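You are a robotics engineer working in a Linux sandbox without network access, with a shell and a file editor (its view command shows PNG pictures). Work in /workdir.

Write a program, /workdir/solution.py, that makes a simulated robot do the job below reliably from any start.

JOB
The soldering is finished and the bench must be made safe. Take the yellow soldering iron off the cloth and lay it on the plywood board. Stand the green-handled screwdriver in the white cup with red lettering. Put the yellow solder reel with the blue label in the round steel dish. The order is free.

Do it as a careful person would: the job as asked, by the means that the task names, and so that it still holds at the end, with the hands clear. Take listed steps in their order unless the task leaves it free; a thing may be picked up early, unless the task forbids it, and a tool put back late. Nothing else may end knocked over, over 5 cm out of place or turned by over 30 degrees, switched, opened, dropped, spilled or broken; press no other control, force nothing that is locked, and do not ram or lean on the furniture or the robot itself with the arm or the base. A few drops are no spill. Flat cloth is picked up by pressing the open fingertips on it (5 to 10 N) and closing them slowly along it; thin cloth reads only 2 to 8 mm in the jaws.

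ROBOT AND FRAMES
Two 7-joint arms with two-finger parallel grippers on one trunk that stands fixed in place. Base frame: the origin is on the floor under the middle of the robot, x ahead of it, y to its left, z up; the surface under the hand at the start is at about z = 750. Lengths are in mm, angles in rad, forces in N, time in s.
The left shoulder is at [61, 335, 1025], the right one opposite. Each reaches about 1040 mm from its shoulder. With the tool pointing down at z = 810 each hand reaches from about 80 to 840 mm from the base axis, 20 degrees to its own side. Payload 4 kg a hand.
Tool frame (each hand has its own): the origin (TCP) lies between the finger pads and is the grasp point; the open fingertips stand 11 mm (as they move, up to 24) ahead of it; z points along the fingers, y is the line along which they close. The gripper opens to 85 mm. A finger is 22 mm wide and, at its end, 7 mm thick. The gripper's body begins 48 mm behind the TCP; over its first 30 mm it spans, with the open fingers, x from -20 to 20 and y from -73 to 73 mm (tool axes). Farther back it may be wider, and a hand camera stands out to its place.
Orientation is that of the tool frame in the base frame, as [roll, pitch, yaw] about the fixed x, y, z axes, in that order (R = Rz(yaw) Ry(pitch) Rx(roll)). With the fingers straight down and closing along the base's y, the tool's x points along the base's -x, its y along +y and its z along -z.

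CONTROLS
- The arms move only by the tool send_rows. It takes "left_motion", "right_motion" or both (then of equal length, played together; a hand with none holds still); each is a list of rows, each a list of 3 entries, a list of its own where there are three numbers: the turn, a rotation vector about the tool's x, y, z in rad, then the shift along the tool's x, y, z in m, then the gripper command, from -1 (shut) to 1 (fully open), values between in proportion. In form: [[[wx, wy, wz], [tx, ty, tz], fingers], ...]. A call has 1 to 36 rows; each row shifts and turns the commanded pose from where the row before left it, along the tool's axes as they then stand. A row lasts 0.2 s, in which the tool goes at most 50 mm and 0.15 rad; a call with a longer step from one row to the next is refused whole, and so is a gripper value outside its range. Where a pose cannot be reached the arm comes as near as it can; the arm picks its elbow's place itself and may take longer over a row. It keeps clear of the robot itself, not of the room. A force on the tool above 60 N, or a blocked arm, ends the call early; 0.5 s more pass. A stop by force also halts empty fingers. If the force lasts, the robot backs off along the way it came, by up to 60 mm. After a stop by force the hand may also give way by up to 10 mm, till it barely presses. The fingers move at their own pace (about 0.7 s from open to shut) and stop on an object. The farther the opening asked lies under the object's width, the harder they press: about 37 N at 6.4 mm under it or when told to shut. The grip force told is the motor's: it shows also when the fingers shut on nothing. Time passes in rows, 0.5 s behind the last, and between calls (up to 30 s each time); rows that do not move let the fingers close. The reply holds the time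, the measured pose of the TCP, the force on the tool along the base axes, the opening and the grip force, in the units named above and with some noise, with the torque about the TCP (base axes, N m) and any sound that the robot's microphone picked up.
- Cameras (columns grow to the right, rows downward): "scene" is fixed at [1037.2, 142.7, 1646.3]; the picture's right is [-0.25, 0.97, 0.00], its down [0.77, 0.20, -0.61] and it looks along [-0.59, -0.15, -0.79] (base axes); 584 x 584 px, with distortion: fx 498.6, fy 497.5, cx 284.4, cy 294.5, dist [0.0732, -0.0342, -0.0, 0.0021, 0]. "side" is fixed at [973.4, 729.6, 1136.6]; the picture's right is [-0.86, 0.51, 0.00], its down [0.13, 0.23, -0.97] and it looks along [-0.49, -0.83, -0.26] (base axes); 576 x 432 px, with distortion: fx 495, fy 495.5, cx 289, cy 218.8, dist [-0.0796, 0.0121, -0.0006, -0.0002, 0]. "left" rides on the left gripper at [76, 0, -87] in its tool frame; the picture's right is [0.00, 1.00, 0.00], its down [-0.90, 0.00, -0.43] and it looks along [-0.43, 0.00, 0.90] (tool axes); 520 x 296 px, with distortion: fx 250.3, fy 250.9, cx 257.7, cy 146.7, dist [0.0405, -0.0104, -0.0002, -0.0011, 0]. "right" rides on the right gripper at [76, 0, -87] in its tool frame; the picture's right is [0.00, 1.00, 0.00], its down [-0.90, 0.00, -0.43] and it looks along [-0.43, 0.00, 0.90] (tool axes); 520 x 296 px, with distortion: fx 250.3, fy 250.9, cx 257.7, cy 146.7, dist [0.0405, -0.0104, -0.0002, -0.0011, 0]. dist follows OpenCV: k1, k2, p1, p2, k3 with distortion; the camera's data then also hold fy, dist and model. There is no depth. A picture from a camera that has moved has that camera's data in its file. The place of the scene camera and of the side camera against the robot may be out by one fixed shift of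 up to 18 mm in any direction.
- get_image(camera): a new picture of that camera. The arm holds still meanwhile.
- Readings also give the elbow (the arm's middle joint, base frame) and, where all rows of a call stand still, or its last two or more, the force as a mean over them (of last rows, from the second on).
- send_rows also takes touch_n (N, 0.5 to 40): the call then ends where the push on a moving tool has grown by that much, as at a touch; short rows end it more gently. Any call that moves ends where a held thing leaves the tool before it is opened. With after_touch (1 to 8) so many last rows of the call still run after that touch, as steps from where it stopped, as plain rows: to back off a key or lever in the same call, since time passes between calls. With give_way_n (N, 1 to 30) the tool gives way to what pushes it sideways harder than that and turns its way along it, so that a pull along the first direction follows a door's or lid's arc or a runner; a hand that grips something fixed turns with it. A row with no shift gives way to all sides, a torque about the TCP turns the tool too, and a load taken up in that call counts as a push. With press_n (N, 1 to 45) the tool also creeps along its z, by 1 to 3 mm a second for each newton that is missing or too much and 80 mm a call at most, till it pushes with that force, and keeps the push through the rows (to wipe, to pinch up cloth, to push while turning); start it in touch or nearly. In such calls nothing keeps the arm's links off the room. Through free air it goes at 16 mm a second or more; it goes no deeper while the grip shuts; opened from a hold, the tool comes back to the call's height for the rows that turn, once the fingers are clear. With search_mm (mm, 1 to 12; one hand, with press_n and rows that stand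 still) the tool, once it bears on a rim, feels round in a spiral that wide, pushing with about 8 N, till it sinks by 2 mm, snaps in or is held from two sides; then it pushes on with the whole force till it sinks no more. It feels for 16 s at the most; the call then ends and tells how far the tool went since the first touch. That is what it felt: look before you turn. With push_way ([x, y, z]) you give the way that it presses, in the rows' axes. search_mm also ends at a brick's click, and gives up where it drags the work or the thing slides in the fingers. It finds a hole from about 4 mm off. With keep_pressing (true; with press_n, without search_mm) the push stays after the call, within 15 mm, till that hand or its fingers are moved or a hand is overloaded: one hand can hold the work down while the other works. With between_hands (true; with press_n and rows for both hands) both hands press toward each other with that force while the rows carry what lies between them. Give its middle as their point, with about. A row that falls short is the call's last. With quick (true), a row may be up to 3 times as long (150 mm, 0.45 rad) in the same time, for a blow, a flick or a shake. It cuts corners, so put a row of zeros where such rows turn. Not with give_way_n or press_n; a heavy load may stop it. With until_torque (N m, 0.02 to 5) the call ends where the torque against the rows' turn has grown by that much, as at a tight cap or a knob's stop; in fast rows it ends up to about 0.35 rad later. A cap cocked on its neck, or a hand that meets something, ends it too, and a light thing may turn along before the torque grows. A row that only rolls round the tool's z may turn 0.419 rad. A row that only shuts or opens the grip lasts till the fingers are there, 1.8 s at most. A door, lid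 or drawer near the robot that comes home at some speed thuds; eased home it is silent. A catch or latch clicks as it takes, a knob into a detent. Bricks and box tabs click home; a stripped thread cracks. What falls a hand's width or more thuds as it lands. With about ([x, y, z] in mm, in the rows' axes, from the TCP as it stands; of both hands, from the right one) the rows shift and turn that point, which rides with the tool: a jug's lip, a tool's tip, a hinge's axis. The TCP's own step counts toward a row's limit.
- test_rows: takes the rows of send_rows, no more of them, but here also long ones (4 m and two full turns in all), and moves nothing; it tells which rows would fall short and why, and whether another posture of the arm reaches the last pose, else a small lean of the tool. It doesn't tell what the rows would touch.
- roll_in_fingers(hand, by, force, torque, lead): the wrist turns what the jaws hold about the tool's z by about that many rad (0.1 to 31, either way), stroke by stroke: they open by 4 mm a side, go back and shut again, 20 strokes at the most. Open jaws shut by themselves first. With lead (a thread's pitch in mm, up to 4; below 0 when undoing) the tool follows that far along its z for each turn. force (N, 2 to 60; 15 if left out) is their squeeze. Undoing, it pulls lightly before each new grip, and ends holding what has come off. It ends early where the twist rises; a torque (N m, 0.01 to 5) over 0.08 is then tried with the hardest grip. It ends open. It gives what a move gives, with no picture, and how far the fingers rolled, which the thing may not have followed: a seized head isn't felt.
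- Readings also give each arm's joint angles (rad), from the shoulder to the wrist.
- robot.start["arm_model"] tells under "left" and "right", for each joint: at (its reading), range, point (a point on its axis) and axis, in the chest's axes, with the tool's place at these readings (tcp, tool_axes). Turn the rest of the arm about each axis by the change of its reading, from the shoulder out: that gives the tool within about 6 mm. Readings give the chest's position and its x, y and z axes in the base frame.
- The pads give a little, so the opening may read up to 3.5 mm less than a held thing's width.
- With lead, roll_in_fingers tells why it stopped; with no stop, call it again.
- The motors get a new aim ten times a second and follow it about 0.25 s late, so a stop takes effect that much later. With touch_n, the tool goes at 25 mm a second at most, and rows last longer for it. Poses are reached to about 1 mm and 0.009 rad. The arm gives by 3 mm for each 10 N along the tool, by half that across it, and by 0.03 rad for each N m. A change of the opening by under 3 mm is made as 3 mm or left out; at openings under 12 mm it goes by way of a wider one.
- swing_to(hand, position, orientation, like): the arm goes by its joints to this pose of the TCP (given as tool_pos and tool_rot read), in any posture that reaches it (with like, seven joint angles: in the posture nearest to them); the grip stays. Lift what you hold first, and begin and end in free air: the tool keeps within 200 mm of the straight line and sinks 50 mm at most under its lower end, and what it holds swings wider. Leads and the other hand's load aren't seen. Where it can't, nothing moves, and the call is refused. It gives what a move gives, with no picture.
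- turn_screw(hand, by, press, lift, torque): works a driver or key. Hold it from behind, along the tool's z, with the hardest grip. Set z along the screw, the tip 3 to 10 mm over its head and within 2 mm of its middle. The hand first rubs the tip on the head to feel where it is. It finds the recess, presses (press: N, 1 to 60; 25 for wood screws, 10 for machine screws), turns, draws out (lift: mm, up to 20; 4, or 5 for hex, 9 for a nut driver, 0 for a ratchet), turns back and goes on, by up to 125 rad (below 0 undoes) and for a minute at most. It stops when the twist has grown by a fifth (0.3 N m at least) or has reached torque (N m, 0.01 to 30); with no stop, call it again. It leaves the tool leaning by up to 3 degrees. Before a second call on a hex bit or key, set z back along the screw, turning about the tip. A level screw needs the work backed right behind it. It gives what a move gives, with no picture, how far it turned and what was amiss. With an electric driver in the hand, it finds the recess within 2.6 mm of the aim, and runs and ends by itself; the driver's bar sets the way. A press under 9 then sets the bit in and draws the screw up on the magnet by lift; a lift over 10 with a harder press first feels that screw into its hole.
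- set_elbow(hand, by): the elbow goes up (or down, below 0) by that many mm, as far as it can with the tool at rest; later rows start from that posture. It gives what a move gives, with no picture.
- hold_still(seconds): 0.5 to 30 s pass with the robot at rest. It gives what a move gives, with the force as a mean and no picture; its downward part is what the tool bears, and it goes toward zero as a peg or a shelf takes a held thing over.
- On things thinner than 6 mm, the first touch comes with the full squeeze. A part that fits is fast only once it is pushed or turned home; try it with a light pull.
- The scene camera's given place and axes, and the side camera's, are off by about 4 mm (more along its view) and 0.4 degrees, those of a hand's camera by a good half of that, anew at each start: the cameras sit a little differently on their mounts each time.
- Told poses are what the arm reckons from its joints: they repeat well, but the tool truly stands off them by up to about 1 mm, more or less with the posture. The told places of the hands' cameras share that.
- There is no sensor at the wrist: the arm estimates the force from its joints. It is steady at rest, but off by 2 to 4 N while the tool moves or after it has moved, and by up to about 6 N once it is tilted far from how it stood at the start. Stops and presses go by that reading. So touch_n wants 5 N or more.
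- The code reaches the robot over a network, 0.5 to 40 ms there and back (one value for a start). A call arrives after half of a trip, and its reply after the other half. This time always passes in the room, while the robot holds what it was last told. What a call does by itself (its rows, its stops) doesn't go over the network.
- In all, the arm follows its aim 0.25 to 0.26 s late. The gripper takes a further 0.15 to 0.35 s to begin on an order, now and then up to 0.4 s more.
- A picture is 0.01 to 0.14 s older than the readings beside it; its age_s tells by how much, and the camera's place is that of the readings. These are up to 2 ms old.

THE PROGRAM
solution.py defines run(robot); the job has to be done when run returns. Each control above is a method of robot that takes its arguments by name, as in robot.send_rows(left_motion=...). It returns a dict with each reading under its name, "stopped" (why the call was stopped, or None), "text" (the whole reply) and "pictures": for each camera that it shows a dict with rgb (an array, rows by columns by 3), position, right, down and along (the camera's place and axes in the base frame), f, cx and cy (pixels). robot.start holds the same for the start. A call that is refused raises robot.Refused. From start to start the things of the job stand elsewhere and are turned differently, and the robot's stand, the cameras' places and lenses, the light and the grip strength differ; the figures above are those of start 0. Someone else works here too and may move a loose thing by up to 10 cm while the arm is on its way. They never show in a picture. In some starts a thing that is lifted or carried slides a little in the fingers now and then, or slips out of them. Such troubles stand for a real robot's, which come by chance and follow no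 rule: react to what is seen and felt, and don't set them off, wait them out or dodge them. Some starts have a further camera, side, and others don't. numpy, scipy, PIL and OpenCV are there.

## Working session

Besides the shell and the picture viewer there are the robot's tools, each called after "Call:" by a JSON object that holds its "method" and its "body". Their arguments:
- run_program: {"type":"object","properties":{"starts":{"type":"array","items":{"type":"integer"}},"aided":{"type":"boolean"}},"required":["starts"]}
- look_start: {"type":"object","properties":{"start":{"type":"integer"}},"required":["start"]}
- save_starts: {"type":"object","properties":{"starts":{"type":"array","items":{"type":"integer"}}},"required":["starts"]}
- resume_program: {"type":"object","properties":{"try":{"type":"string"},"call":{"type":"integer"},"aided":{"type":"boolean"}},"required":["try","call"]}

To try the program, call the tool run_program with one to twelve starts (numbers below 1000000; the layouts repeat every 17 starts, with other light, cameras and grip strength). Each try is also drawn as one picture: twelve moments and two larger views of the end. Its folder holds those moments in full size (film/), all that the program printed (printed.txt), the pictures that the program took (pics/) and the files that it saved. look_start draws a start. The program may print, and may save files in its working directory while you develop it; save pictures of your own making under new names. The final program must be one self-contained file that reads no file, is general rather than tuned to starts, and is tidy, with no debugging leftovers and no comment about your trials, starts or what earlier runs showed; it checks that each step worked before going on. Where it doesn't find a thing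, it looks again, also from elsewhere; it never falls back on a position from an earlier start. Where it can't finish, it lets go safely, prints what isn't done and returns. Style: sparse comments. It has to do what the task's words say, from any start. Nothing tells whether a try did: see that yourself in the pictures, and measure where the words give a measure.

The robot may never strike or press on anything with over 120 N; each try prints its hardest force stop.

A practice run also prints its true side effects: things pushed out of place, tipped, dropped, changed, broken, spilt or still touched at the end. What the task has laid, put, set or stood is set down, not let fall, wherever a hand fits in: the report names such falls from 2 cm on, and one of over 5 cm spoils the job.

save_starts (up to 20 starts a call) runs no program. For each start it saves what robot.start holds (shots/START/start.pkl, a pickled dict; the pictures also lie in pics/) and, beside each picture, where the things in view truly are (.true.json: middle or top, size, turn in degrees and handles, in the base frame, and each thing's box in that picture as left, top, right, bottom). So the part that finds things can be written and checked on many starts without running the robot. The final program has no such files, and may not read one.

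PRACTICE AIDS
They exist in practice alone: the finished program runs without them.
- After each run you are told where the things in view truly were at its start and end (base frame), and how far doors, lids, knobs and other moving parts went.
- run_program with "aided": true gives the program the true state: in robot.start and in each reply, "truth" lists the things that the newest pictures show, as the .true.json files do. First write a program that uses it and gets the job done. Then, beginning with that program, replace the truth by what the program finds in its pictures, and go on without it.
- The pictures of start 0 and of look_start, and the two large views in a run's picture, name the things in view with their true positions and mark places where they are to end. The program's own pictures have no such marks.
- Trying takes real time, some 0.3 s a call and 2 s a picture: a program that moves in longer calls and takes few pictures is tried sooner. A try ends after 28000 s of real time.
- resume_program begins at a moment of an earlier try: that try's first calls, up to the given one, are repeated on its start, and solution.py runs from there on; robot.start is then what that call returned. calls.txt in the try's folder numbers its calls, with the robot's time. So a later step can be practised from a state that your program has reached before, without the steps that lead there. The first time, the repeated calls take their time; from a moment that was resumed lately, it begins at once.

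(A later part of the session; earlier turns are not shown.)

View /workdir/viz/v.png

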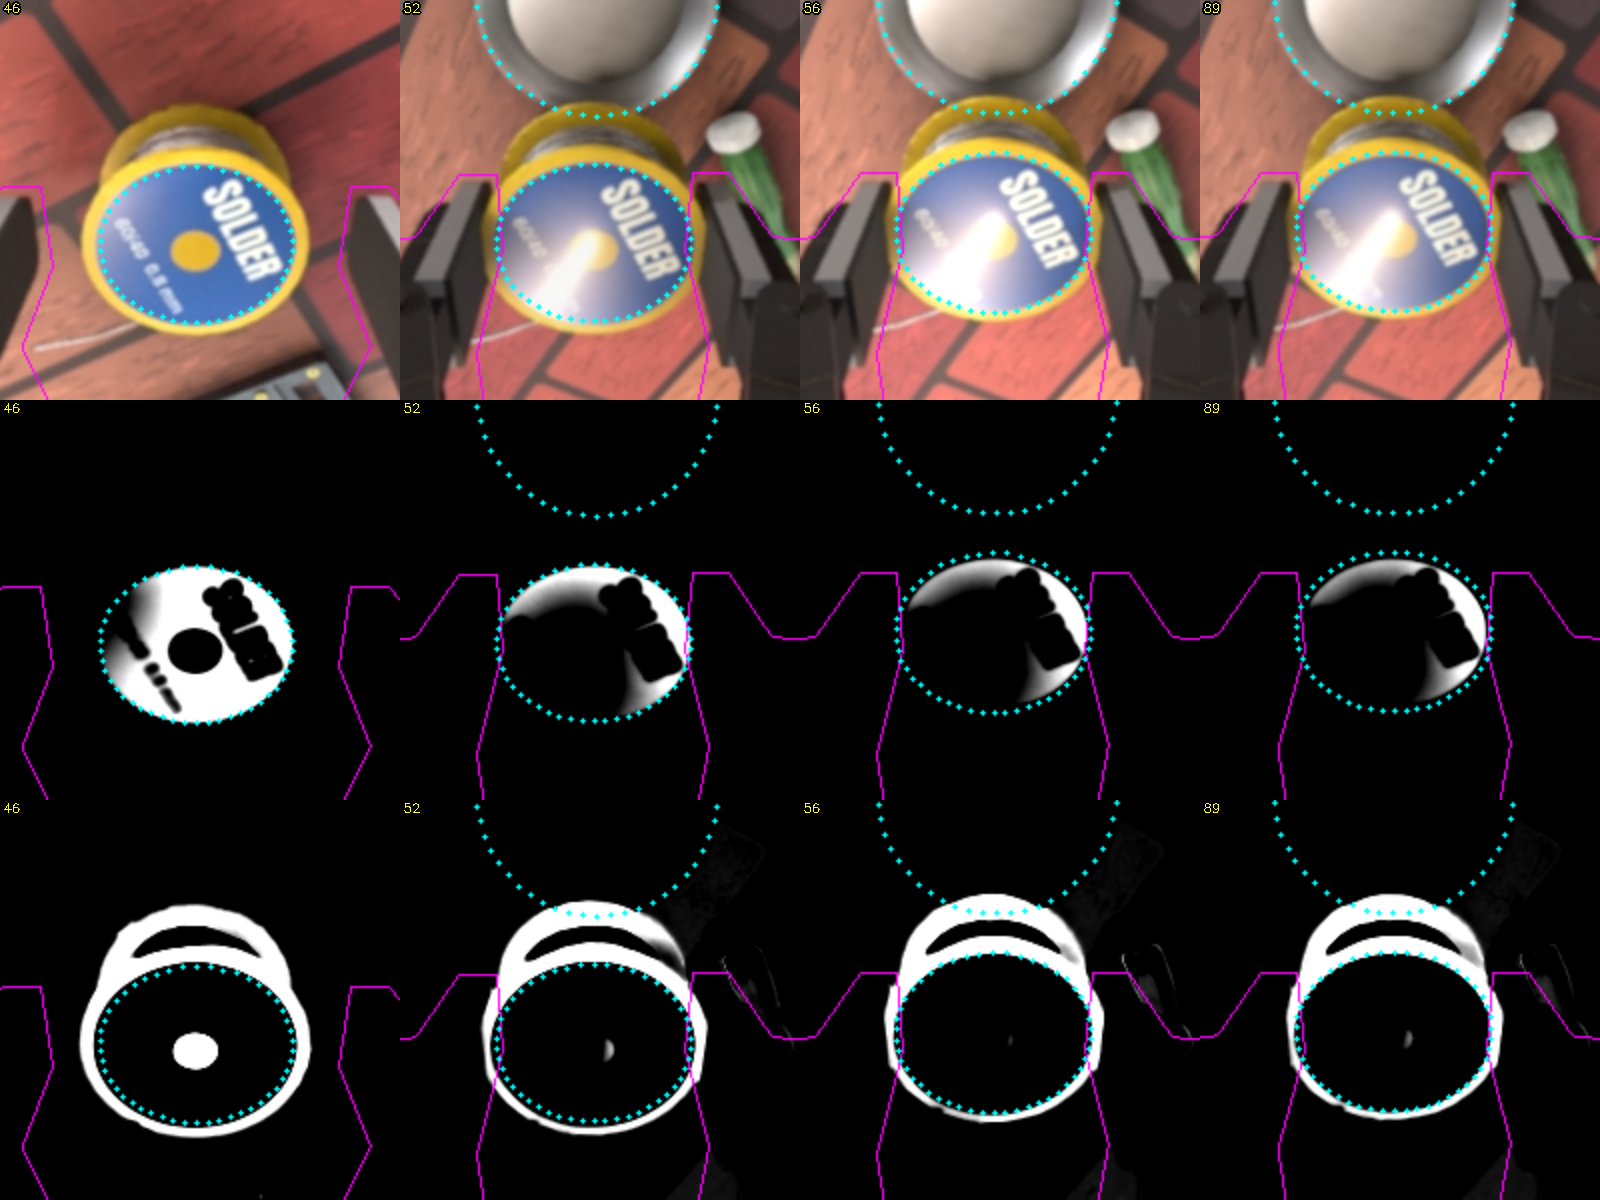

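```bash
cd /workdir && wc -l src/*.py && cat src/a_head.py src/b_see.py
```

```text
   78 src/a_head.py
  248 src/b_see.py
  248 src/c_move.py
  563 src/d_job.py
 1137 total
"""Makes the soldering bench safe: iron on the board, reel in the dish, screwdriver in the cup.

Lengths are in mm and angles in rad, in the robot's base frame unless a name says otherwise.
"""
from collections import namedtuple
from itertools import product

import cv2
import numpy as np
from scipy.spatial.transform import Rotation

TABLE = 750.0
OVER_ALL = TABLE + 125
BENCH_MIDDLE, BENCH_HALF = np.array([570.0, 70.0]), np.array([420.0, 610.0])
X, Y, UP = np.eye(3)


class Trouble(Exception):
    """A step did not work out."""


def unit(v):
    return np.asarray(v, float) / np.linalg.norm(v)


def heading(yaw):
    return np.array([np.cos(yaw), np.sin(yaw), 0.0])


def turn(axis, angle):
    return Rotation.from_rotvec(np.asarray(axis, float) * angle).as_matrix()


def wrap(angle):
    return (angle + np.pi) % (2 * np.pi) - np.pi


def ramp(x, zero, one):
    return np.clip((x - zero) / (one - zero), 0, 1)


def apart(p, q):
    return float(np.linalg.norm(np.subtract(p[:2], q[:2])))


def angles(count):
    return np.arange(count) * 2 * np.pi / count


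class Pose(namedtuple("Pose", "pos rot")):
    def __matmul__(self, other):
        return Pose(self.place(other.pos), self.rot @ other.rot)

    def place(self, points):
        return self.pos + np.asarray(points, float) @ self.rot.T

    def inverse(self):
        return Pose(-self.pos @ self.rot, self.rot.T)

    def moved(self, shift):
        return Pose(self.pos + shift, self.rot)

    def back(self, distance):
        return self.moved(-distance * self.rot[:, 2])

    def at_least(self, height):
        return self.moved(UP * max(height - self.pos[2], 0))

    def angle_to(self, other):
        return float(Rotation.from_matrix(self.rot.T @ other.rot).magnitude())


class Found(namedtuple("Found", "pos yaw score grow")):
    @property
    def frame(self):
        return Pose(self.pos, turn(UP, self.yaw))


# ---------------------------------------------------------------- seeing

CLOTH_TINT = np.array([1.158, 1.0, 0.816])


class View:
    """A picture with its camera, and soft maps of the colours that matter."""

    def __init__(self, picture, gains=1.0):
        self.eye = np.array(picture["position"], float)
        self.axes = np.array([picture["right"], picture["down"], picture["along"]], float)
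        self.focal = np.array([picture["f"], picture.get("fy", picture["f"])])
        self.centre = np.array([picture["cx"], picture["cy"]])
        self.dist = np.array(picture.get("dist", np.zeros(5)), float)
        raw = np.asarray(picture["rgb"], float)
        rgb = np.where(raw > 250, np.maximum(raw * gains, raw[..., 1:2]), raw * gains).clip(0, 255)
        self.rgb = rgb = cv2.GaussianBlur(rgb.astype(np.float32), (0, 0), 0.6) + 4
        r, b = np.log(rgb[..., 0] / rgb[..., 1]), np.log(rgb[..., 2] / rgb[..., 1])
        level = rgb.max(axis=2)
        plain = ramp(np.hypot(r - 0.03, b + 0.02), 0.21, 0.12)
        warm = ramp(r, -0.25, -0.12) * ramp(level, 70, 110)
        glare = ramp(rgb[..., 1] / np.percentile(rgb[..., 1], 99.7), 0.86, 0.95)
        self.maps = {
            "yellow": ramp(b - 0.5 * np.abs(r), -0.40, -0.58) * ramp(r, 0.45, 0.3) * warm,
            "glossy yellow": ramp(0.42 * glare - b - 1.5 * r, 0.18, 0.45) * warm,
            "blue": ramp(b - r, 0.25, 0.6) * ramp(b, 0.05, 0.2) * ramp(level, 60, 90),
            "green": ramp(r, 0.0, -0.22) * ramp(b, -0.08, -0.25) * ramp(level, 25, 45),
            "brown": ramp(r + 0.25 * b, 0.14, 0.24) * ramp(r, 0.8, 0.65) * ramp(b, 0.0, -0.1),
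            "steel": ramp(b - r, -0.28, -0.15) * ramp(b - r, 0.45, 0.3) * ramp(level, 45, 70),
            "grey": plain * ramp(level, 55, 85),
            "white": plain * ramp(level, 105, 160),
        }
        # Wood is brown or covered by the iron, and wider than the brown lines of the cloth's pattern.
        self.maps["wood"] = cv2.morphologyEx(np.maximum(self.maps["brown"], self.maps["glossy yellow"]),
                                             cv2.MORPH_OPEN, np.ones((7, 7)))
        self.seen = np.ones(level.shape, np.uint8)

    def pixels(self, points):
        q = (np.asarray(points, float) - self.eye) @ self.axes.T
        depth = np.maximum(q[..., 2], 1e-3)
        x, y = np.clip(q[..., 0] / depth, -1.6, 1.6), np.clip(q[..., 1] / depth, -1.6, 1.6)
        k1, k2, p1, p2, k3 = self.dist
        rr = x * x + y * y
        radial = 1 + rr * (k1 + rr * (k2 + rr * k3))
        return np.stack([x * radial + 2 * p1 * x * y + p2 * (rr + 2 * x * x),
                         y * radial + p1 * (rr + 2 * y * y) + 2 * p2 * x * y], -1) * self.focal + self.centre

    def hide(self, points):
        """Ignores the part of the picture that a convex body covers."""
        cv2.fillConvexPoly(self.seen, cv2.convexHull(self.pixels(points).round().astype(np.int32)), 0)

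    def colour_at(self, colour, points):
        """The colour map at a 2-d array of points; NaN where they are not seen."""
        image = np.where(self.seen, self.maps[colour], np.nan).astype(np.float32)
        return cv2.remap(image, self.pixels(points).astype(np.float32), None, cv2.INTER_LINEAR, borderValue=np.nan)

    def sample(self, colour, xy, z):
        return self.colour_at(colour, np.concatenate([xy, np.full(xy.shape[:-1] + (1,), z)], -1))

    def share(self, colour, xy, z):
        return float(seen_mean(self.sample(colour, xy[None], z))[0])


class Camera:
    """Takes pictures, with a white balance that gives the cloth's pale ground its proper tint."""

    def __init__(self, robot, name):
        self.robot, self.name, self.gains = robot, name, np.ones(3)
        view = View(robot.start["pictures"][name])
        spots = np.array([[(x, y, TABLE) for y in range(-450, 351, 6)] for x in range(560, 901, 6)])
        cloth = cv2.remap(view.rgb, view.pixels(spots).astype(np.float32), None, cv2.INTER_LINEAR)
        cloth = cloth[cloth[..., 1] > 4]
        if len(cloth) > 1000:
            pale = cloth[cloth[:, 1] > np.median(cloth[:, 1])]
            self.gains = (CLOTH_TINT / np.median(pale / pale[:, 1:2], axis=0)).clip(0.7, 1.4)

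    def view(self):
        return View(self.robot.get_image(camera=self.name)["pictures"][self.name], self.gains)


def seen_mean(values, unseen=0.0):
    count = np.isfinite(values).sum(-1)
    return np.where(count, np.nansum(values, -1) / np.maximum(count, 1), unseen)


def circle(count):
    return np.c_[np.cos(angles(count)), np.sin(angles(count))]


def patch(xs, ys):
    return np.array([(x, y) for x in xs for y in ys], float)


class Round:
    """An upright round thing, described on the level of its top."""
    yaws = [0.0]
    sides = [slice(None)]

    def __init__(self, colour, z, radius, foot_radius, height, band, sure, marks=(), in_view=0.35):
        self.colour, self.z, self.band, self.sure, self.marks, self.in_view = colour, z, band, sure, marks, in_view
        self.radius, self.foot_radius, self.height = radius, foot_radius, height
        self.blob, self.fill, self.extent = 2 * radius, 0.08, radius + 45

    def outline(self, view, centres, yaw, z):
        normals = circle(48)
        shrink = self.height / max(view.eye[2] - z + self.height, self.height + 1)
        foot = ((view.eye[:2] - centres) * shrink)[:, None] + normals * self.foot_radius * (1 - shrink)
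        beyond = (foot * normals).sum(-1, keepdims=True) > self.radius
        return centres[:, None] + np.where(beyond, foot, normals * self.radius), normals


class Oblong:
    """A long thing seen from above, with a width at its rear and at its front; its yaw points to the front."""
    sides = [slice(0, 16), slice(16, 32)]

    def __init__(self, colour, z, length, widths, band, sure, marks=(), in_view=0.35, ends=(1, -1)):
        self.colour, self.z, self.band, self.sure, self.marks, self.in_view = colour, z, band, sure, marks, in_view
        self.blob, self.fill, self.extent = 0.7 * min(widths), 0.3, 1.5 * min(length, 120)
        self.yaws = angles(60)[:60 // len(ends)]
        edge = list(zip(np.linspace(-0.45, 0.45, 16) * length, np.linspace(*widths, 16) / 2))
        across = np.linspace(-0.5, 0.5, 6) * (min(widths) - 2 * band)
        self.points = np.array([(x, s * y) for s in (1, -1) for x, y in edge]
                               + [(s * length / 2, y) for s in ends for y in across])
        self.normals = np.array([(0, s) for s in (1, -1) for _ in edge] + [(s, 0) for s in ends for _ in across])

    def outline(self, view, centres, yaw, z):
        spin = turn(UP, yaw)[:2, :2]
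        return centres[:, None] + self.points @ spin.T, self.normals @ spin.T


# A mark is a colour, the places where it shows on the thing, and the share of them that is enough.
SHAPES = {
    "iron": Oblong("glossy yellow", TABLE + 12, 108, (18, 24.5), band=4, sure=0.6, ends=(1,),
                   marks=[("yellow", patch(range(-40, 41, 20), (-6, 0, 6)), 0.4),
                          ("steel", patch((115, 125, 135), (-6, -2, 2, 6)), 0.35)]),
    "board": Oblong("wood", TABLE + 16, 266, (108, 108), band=8, sure=0.68, in_view=0.85,
                    marks=[("brown", patch(range(-100, 101, 40), (-30, 0, 30)), 0.6)]),
    "screwdriver": Oblong("green", TABLE + 7, 50, (13.5, 13.5), band=4, sure=0.6,
                          marks=[("green", patch(range(-20, 21, 8), (0,)), 0.8)]),
    "cup": Round("white", TABLE + 105, 47.5, 45, 105, band=5, sure=0.65),
    "dish": Round("grey", TABLE + 14, 32.5, 27, 14, band=4, sure=0.7, in_view=0.75,
                  marks=[("grey", np.r_[20 * circle(8), 10 * circle(4)], 0.8)]),
    "reel": Round("blue", TABLE + 26, 22.5, 0, 0, band=4, sure=0.55,
                  marks=[("blue", 14 * circle(12), 0.4), ("yellow", 24.5 * circle(24), 0.25)]),
}


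def match(shape, view, centres, yaw, z, read):
    """How well the shape's colour fills its outline, and nothing round it, at each of the centres."""
    points, normals = shape.outline(view, centres, yaw, z)
    step = read(shape.colour, points - shape.band * normals) - read(shape.colour, points + shape.band * normals)
    weakest = np.min([seen_mean(step[:, side]) for side in shape.sides], axis=0)
    score = (seen_mean(step) + weakest) / 2 * ramp(np.isfinite(step).mean(-1) - shape.in_view, -0.25, 0)
    for colour, places, enough in shape.marks:
        shown = seen_mean(read(colour, centres[:, None] + places @ turn(UP, yaw)[:2, :2].T), 0.7 * enough)
        score *= 0.4 + 0.6 * ramp(shown, 0, enough)
    return score


def refine(shape, view, centre, yaw, z):
    """Pulls the outline onto the colour's edge; also gives by how much the edge lies farther out."""
    grow = 0.0
    for span in (1.6, 1.1, 0.8):
        points, normals = shape.outline(view, centre[None], yaw, z)
        points = points[0]
        offsets = grow + np.linspace(-span, span, 41) * shape.band
        profile = view.sample(shape.colour, points[:, None] + offsets[:, None] * normals[:, None], z)
        drop = np.maximum(profile[:, :-4] - profile[:, 4:], 0)
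        good = np.isfinite(drop).all(1) & (drop.sum(1) > 1.2)
        if good.sum() < 8:
            break
        sharp = drop[good] ** 3
        edge = sharp @ offsets[2:-2] / sharp.sum(1)
        arm, n = (points - centre)[good], normals[good]
        terms = np.c_[n, (arm[:, 0] * n[:, 1] - arm[:, 1] * n[:, 0]) / 50, np.ones(len(n))]
        weight, prior = np.ones(len(n)), np.diag([0.05, 0.05, 0.05 if len(shape.yaws) > 1 else 1e6, 0.5])
        for _ in range(6):
            step = np.linalg.solve(terms.T * weight @ terms + prior, terms.T * weight @ edge)
            weight = 1 / (1 + ((edge - terms @ step) / (0.2 * shape.band)) ** 2)
        centre, yaw, grow = centre + step[:2], yaw + step[2] / 50, step[3]
    return centre, yaw, grow


def blade_way(view, centre, yaw, z):
    """The screwdriver's yaw toward its blade: a white cap lies behind the green grip, a small green cone ahead."""
    def votes(way):
        ahead = heading(way)[:2]
        return (view.share("green", centre + np.outer(np.arange(36, 41), ahead), z)
                + 0.7 * view.share("white", centre - np.outer(np.arange(27, 33), ahead), z))
    return max(yaw, yaw + np.pi, key=votes)


def search(view, name, near=None, within=140.0, z=None, count=1):
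    """The best fits of a thing in the picture, near a place or anywhere on the bench."""
    shape = SHAPES[name]
    z = shape.z if z is None else z
    middle, half = (BENCH_MIDDLE, BENCH_HALF) if near is None else (np.asarray(near)[:2], np.full(2, within))
    cell = shape.band / 3
    axes = [np.arange(m - h - shape.extent, m + h + shape.extent, cell) for m, h in zip(middle, half)]
    grid = np.stack(np.meshgrid(*axes, indexing="ij"), -1)
    plans = {colour: view.sample(colour, grid, z) for colour in {shape.colour, *(mark[0] for mark in shape.marks)}}

    def read(colour, xy):
        index = np.rint((xy - grid[0, 0]) / cell).astype(int)
        return plans[colour][index[..., 0].clip(0, len(axes[0]) - 1), index[..., 1].clip(0, len(axes[1]) - 1)]

    density = cv2.blur(np.nan_to_num(plans[shape.colour]), (int(shape.blob / cell),) * 2)
    centres = grid[::2, ::2][(density[::2, ::2] > shape.fill) & (np.abs(grid[::2, ::2] - middle) <= half).all(-1)]
    if not len(centres):
        return []
    scores = np.array([match(shape, view, centres, yaw, z, read) for yaw in shape.yaws])
    rank = scores.max(0) - (0 if near is None else 3e-4 * np.linalg.norm(centres - middle, axis=1))
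    fits = []
    while len(fits) < count and rank.max() > 0.1:
        j = rank.argmax()
        centre, yaw, grow = refine(shape, view, centres[j], shape.yaws[scores[:, j].argmax()], z)
        if name == "screwdriver":
            yaw = blade_way(view, centre, yaw, z)
        fits.append(Found(np.r_[centre, z], wrap(yaw), float(scores[:, j].max()), float(grow)))
        rank[np.linalg.norm(centres - centres[j], axis=1) < 60] = 0
    return fits


def recognise(view, name, near, within=140.0, z=None, leniency=0.0):
    """The thing, if a close picture shows it beyond doubt; else None."""
    shape = SHAPES[name]
    for fit in search(view, name, near, within, z):
        if fit.score > shape.sure - leniency and abs(fit.grow) < (0.8 + leniency) * shape.band:
            # The cup is also seen at a slant, where its size tells the distance better than its height does.
            nearer = fit.grow / (shape.radius + fit.grow) if name == "cup" else 0.0
            return fit._replace(pos=fit.pos + nearer * (view.eye - fit.pos) * [1, 1, 0])
    return None


def likely(name, views, least_score=0.2):
    """Where distant pictures suggest the thing is, the places they agree on first."""
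    fits = [fit for view in views for fit in search(view, name, count=3) if fit.score > least_score]

    def support(fit):
        return sum(other.score ** 2 for other in fits if apart(fit.pos, other.pos) < 50), fit.score

    guesses = []
    for fit in sorted(fits, key=support, reverse=True):
        if all(apart(fit.pos, guess.pos) > 60 for guess in guesses):
            guesses.append(fit)
    return guesses
```

```bash
cd /workdir && cat src/c_move.py
```

```text
# ---------------------------------------------------------------- moving

CAMERA = np.array([76.0, 0.0, -87.0])
SIGHT = unit([-0.2, 0.0, 0.98])
# Obstacles are upright cylinders: x, y, radius, top.
POST, END_WALL = (0.0, 0.0, 35.0, np.inf), (600.0, -5620.0, 5000.0, np.inf)


def down(yaw):
    """Fingers straight down, with the camera on the side that yaw points to."""
    return turn(UP, yaw) @ np.diag([1.0, -1.0, -1.0])


def tips_ahead(opening):
    return np.sqrt(57.15 ** 2 - (opening / 2 - 5.5) ** 2) - 32.5


def finger_parts(opening):
    """Corners of convex bodies, in the tool frame, that cover the fingers."""
    half, tip = opening / 2, tips_ahead(opening)
    pad = [(half - 1, tip + 1), (half + 8, tip + 1), (half - 1, tip - 38), (half + 12, tip - 38)]
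    link = [(half - 1, tip - 34), (half + 22, tip - 38), (0.5 * half + 55, -60), (8, -60)]
    return [[(x, side * y, z) for y, z in part for x in (-depth, depth)]
            for part, depth in ((pad, 12), (link, 20)) for side in (1, -1)]


def hand_balls(opening):
    """Balls (x, y, z, radius) in the tool frame that stand for the hand."""
    half, tip = opening / 2, tips_ahead(opening)
    finger = [(5, half + 3, tip - 7, 7), (-5, half + 3, tip - 7, 7), (0, half + 3, tip - 21, 12),
              (0, half + 9, tip - 38, 18), (0, 0.5 * half + 30, -55, 24)]
    body = [(-85, 42), (-135, 45), (-190, 50), (-250, 50), (-310, 60)]
    fittings = [(*CAMERA, 30), (60, 25, -152, 25), (60, -25, -152, 25), (-42, 0, -92, 22)]
    return np.array([(x, side * y, z, r) for x, y, z, r in finger for side in (1, -1)]
                    + [(0, 0, z, r) for z, r in body] + fittings)


def gap(balls, obstacles):
    """The least distance between balls and obstacles."""
    cylinders = np.array(obstacles)[:, None]
    beside = np.linalg.norm(balls[:, :2] - cylinders[..., :2], axis=-1) - cylinders[..., 2]
    above = balls[:, 2] - cylinders[..., 3]
    return float((np.hypot(beside.clip(0), above.clip(0)) - balls[:, 3]).min())


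def tilt_and_yaw(rot):
    axis = np.cross(-UP, rot[:, 2])
    tilt = axis * np.arctan2(np.linalg.norm(axis), -rot[2, 2]) / max(np.linalg.norm(axis), 1e-9)
    ahead = turn(tilt, -1)[:2] @ rot[:, 0]
    return tilt, np.arctan2(ahead[1], ahead[0])


def between(start, end, step, long_way=False):
    """Poses along the straight way, at most step apart; the hand turns about the vertical the short or long way."""
    (tilt, yaw), (end_tilt, end_yaw) = tilt_and_yaw(start.rot), tilt_and_yaw(end.rot)
    spin = wrap(end_yaw - yaw)
    if long_way:
        spin -= np.copysign(2 * np.pi, spin)
    turning = (abs(spin) + np.linalg.norm(end_tilt - tilt)) / min(0.13, 0.006 * step)
    count = int(max(np.linalg.norm(end.pos - start.pos) / step, turning)) + 1
    return [Pose(start.pos + t * (end.pos - start.pos), turn(tilt + t * (end_tilt - tilt), 1) @ down(yaw + t * spin))
            for t in np.arange(1, count + 1) / count]


Posture = namedtuple("Posture", "joints elbow wrist")


class Arm:
    def __init__(self, robot, side):
        self.robot, self.side, self.sign = robot, side, 1 if side == "left" else -1
        model = robot.start["arm_model"][side]
        chain = np.array([*model["point"][1::2], model["tcp"]])
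        self.shoulder = chain[0] + robot.start["chest position"]
        self.upper, self.fore, self.hand = np.linalg.norm(np.diff(chain, axis=0), axis=1)
        self.fixtures = [POST, END_WALL] + [(x, y, 60, z + 70) for x, y, z in self.shoulder * [[1, 1, 1], [1, -1, 1]]]
        self.limits = np.array(model["range"])[:, 1]
        self.home = Pose(np.array([330.0, 480.0 * self.sign, TABLE + 360]), down(np.pi / 2 * self.sign))
        self.camera = Camera(robot, side)
        self.opening = 85.0
        self.load, self.empty_under = None, 0.0
        self.read(robot.start)

    def read(self, reply):
        rot = Rotation.from_euler("xyz", reply[f"{self.side}_tool_rot"]).as_matrix()
        self.pose = Pose(np.array(reply[f"{self.side}_tool_pos"], float), rot)
        self.width = reply[f"{self.side}_width"]
        self.elbow = np.array(reply[f"{self.side}_elbow"], float)

    def view(self):
        view = self.camera.view()
        for part in finger_parts(self.width):
            view.hide(self.pose.place(part))
        return view

    def posture(self, pose):
        """How the arm reaches a pose with its elbow up; None if it does not."""
        wrist = pose.back(self.hand).pos
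        span = np.linalg.norm(wrist - self.shoulder)
        if not 245 < span < self.upper + self.fore - 1:
            return None
        line = (wrist - self.shoulder) / span
        foot = (span ** 2 + self.upper ** 2 - self.fore ** 2) / (2 * span)
        elbow = self.shoulder + foot * line + np.sqrt(self.upper ** 2 - foot ** 2) * unit(UP - line * line[2])
        upper, fore = unit(elbow - self.shoulder), unit(wrist - elbow)
        q1, q4 = np.arctan2(line[1], line[0]), np.arccos(upper @ fore)
        q2 = np.arctan2(upper @ heading(q1), upper[2])
        rest = (turn(UP, q1) @ turn(Y, q2 + q4)).T @ pose.rot @ turn(UP, np.pi)
        q5, q6 = np.arctan2(rest[1, 2], rest[0, 2]), np.arccos(rest[2, 2].clip(-1, 1))
        q7 = np.arctan2(rest[2, 1], -rest[2, 0])
        joints = np.array([-self.sign * q1, q2, 0, q4, self.sign * q5, q6, self.sign * q7])
        return Posture(joints, elbow, wrist) if (np.abs(joints) < self.limits - 0.02).all() else None

    def balls(self, pose, opening=None):
        balls = hand_balls(self.width if opening is None else opening)
        if self.load is not None:
            balls = np.r_[balls, self.load]
        return np.c_[pose.place(balls[:, :3]), balls[:, 3]]

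    def clearance(self, pose, posture, obstacles, opening=None):
        forearm = np.linspace(np.r_[posture.elbow, 55], np.r_[posture.wrist, 50], 5)
        return gap(np.r_[self.balls(pose, opening), forearm], self.fixtures + obstacles)

    def effort(self, pose, obstacles, opening=None):
        """A cost that grows as a pose comes near the arm's limits or an obstacle; infinite if it can't be taken."""
        posture = self.posture(pose)
        if posture is None:
            return np.inf
        _, _, _, q4, q5, q6, q7 = np.abs(posture.joints)
        room = self.clearance(pose, posture, obstacles, opening)
        if room < 6 or q5 > 2.0 or q6 < 0.3 or q7 > 2.85:
            return np.inf
        strains = ramp(np.array([q4, q4, q5, q6, q6, q7, room]), np.array([0.7, 2.0, 0.8, 0.8, 1.7, 1.5, 50]),
                       np.array([0.1, 2.5, 2.0, 0.3, 2.0, 2.85, 6]))
        return float((strains ** 2).sum())

    def send(self, rows, **options):
        """Plays rows; tells whether a touch ended them."""
        for first in range(0, len(rows), 36):
            reply = self.robot.send_rows(**{f"{self.side}_motion": rows[first:first + 36]}, **options)
            self.read(reply)
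            stopped = reply["stopped"] or ""
            parted = "left the tool" in stopped
            if self.load is not None and (parted or self.width < self.empty_under):
                self.load = None
                raise Trouble("it slipped out of the fingers")
            if "as much as was asked" in stopped:
                return True
            if stopped and not (parted and len(rows) == 1):
                raise Trouble(stopped)
        return False

    def follow(self, poses, **options):
        steps = [before.inverse() @ after for before, after in zip([self.pose] + poses, poses)]
        return self.send([[Rotation.from_matrix(step.rot).as_rotvec().tolist(), (step.pos / 1000).tolist(),
                           self.opening / 42.5 - 1] for step in steps], **options)

    def glide(self, goal, step=15.0):
        self.follow(between(self.pose, goal, step))

    def creep(self, goal):
        if self.follow(between(self.pose, goal, 5.0), touch_n=8):
            raise Trouble("the hand met something on its way")

    def feel(self, goal, slow_for):
        """Goes toward a pose, the last part slowly; tells whether a touch stopped it."""
        way = goal.pos - self.pose.pos
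        slow_from = goal.moved(-way * min(slow_for / np.linalg.norm(way), 0.9))
        return self.follow(between(self.pose, slow_from, 4.0) + between(slow_from, goal, 1.5), touch_n=6)

    def press(self, force):
        self.follow([self.pose] * 8, press_n=force)

    def fingers(self, opening):
        self.opening = float(opening)
        self.follow([self.pose])

    def open(self):
        if self.opening < 85:
            self.fingers(85)

    def route(self, goal, obstacles, floor):
        """The lowest way up, across and down that keeps the hand and its load over floor and off the obstacles."""
        step = 40.0 if self.load is None else 20.0
        for height in np.arange(min(self.pose.pos[2], goal.pos[2]), TABLE + 400, 20):
            start, end = self.pose.at_least(height), goal.at_least(height)
            for long_way in (False, True):
                across = between(start, end, step, long_way)
                if self.is_free([start] + across, obstacles, floor):
                    return between(self.pose, start, step / 2) + across + between(end, goal, step / 2)
        return None

    def is_free(self, poses, obstacles, floor):
        before = None
        for pose in poses:
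            posture, balls = self.posture(pose), self.balls(pose)
            if posture is None or (balls[:, 2] - balls[:, 3]).min() < floor:
                return False
            if before is not None and np.abs(posture.joints - before.joints).max() > 0.6:
                return False
            if self.clearance(pose, posture, obstacles) < 5:
                return False
            before = posture
        return True

    def is_at(self, goal):
        return np.linalg.norm(self.pose.pos - goal.pos) < 12 and self.pose.angle_to(goal) < 0.08

    def travel(self, goal, obstacles, floor=OVER_ALL):
        self.follow(self.route(goal, obstacles, floor) or [])
        if not self.is_at(goal):
            self.swing(self.high_over(goal))
            self.follow(self.route(goal, obstacles, floor) or between(self.pose, goal, 15.0))
        if not self.is_at(goal):
            raise Trouble("the arm did not get there")
        self.raise_elbow()

    def raise_elbow(self):
        posture = self.posture(self.pose)
        if posture and posture.elbow[2] - self.elbow[2] > 25:
            self.read(self.robot.set_elbow(hand=self.side, by=float(posture.elbow[2] - self.elbow[2])))

    def high_over(self, pose):
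        """A pose high enough to swing from, shifted toward or away from the shoulder as reach demands."""
        high = pose.at_least(OVER_ALL + (90 if self.load is None else 170))
        inward = unit((self.shoulder - pose.pos) * [1, 1, 0])
        for shift in (0, 30, -30, 60, -60, 100, 150):
            if self.posture(high.moved(shift * inward)):
                return high.moved(shift * inward)
        return high

    def swing(self, goal):
        """Rises, then goes by the joints."""
        posture, high = self.posture(goal), self.high_over(self.pose)
        if posture is None:
            raise Trouble("the place is out of reach")
        if high.pos[2] > self.pose.pos[2]:
            self.glide(high, 25.0)
        reply = self.robot.swing_to(hand=self.side, position=goal.pos.tolist(), like=posture.joints.tolist(),
                                    orientation=Rotation.from_matrix(goal.rot).as_euler("xyz").tolist())
        self.read(reply)
        if reply["stopped"]:
            raise Trouble(reply["stopped"])

    def park(self):
        if not self.is_at(self.home):
            self.swing(self.home)
```

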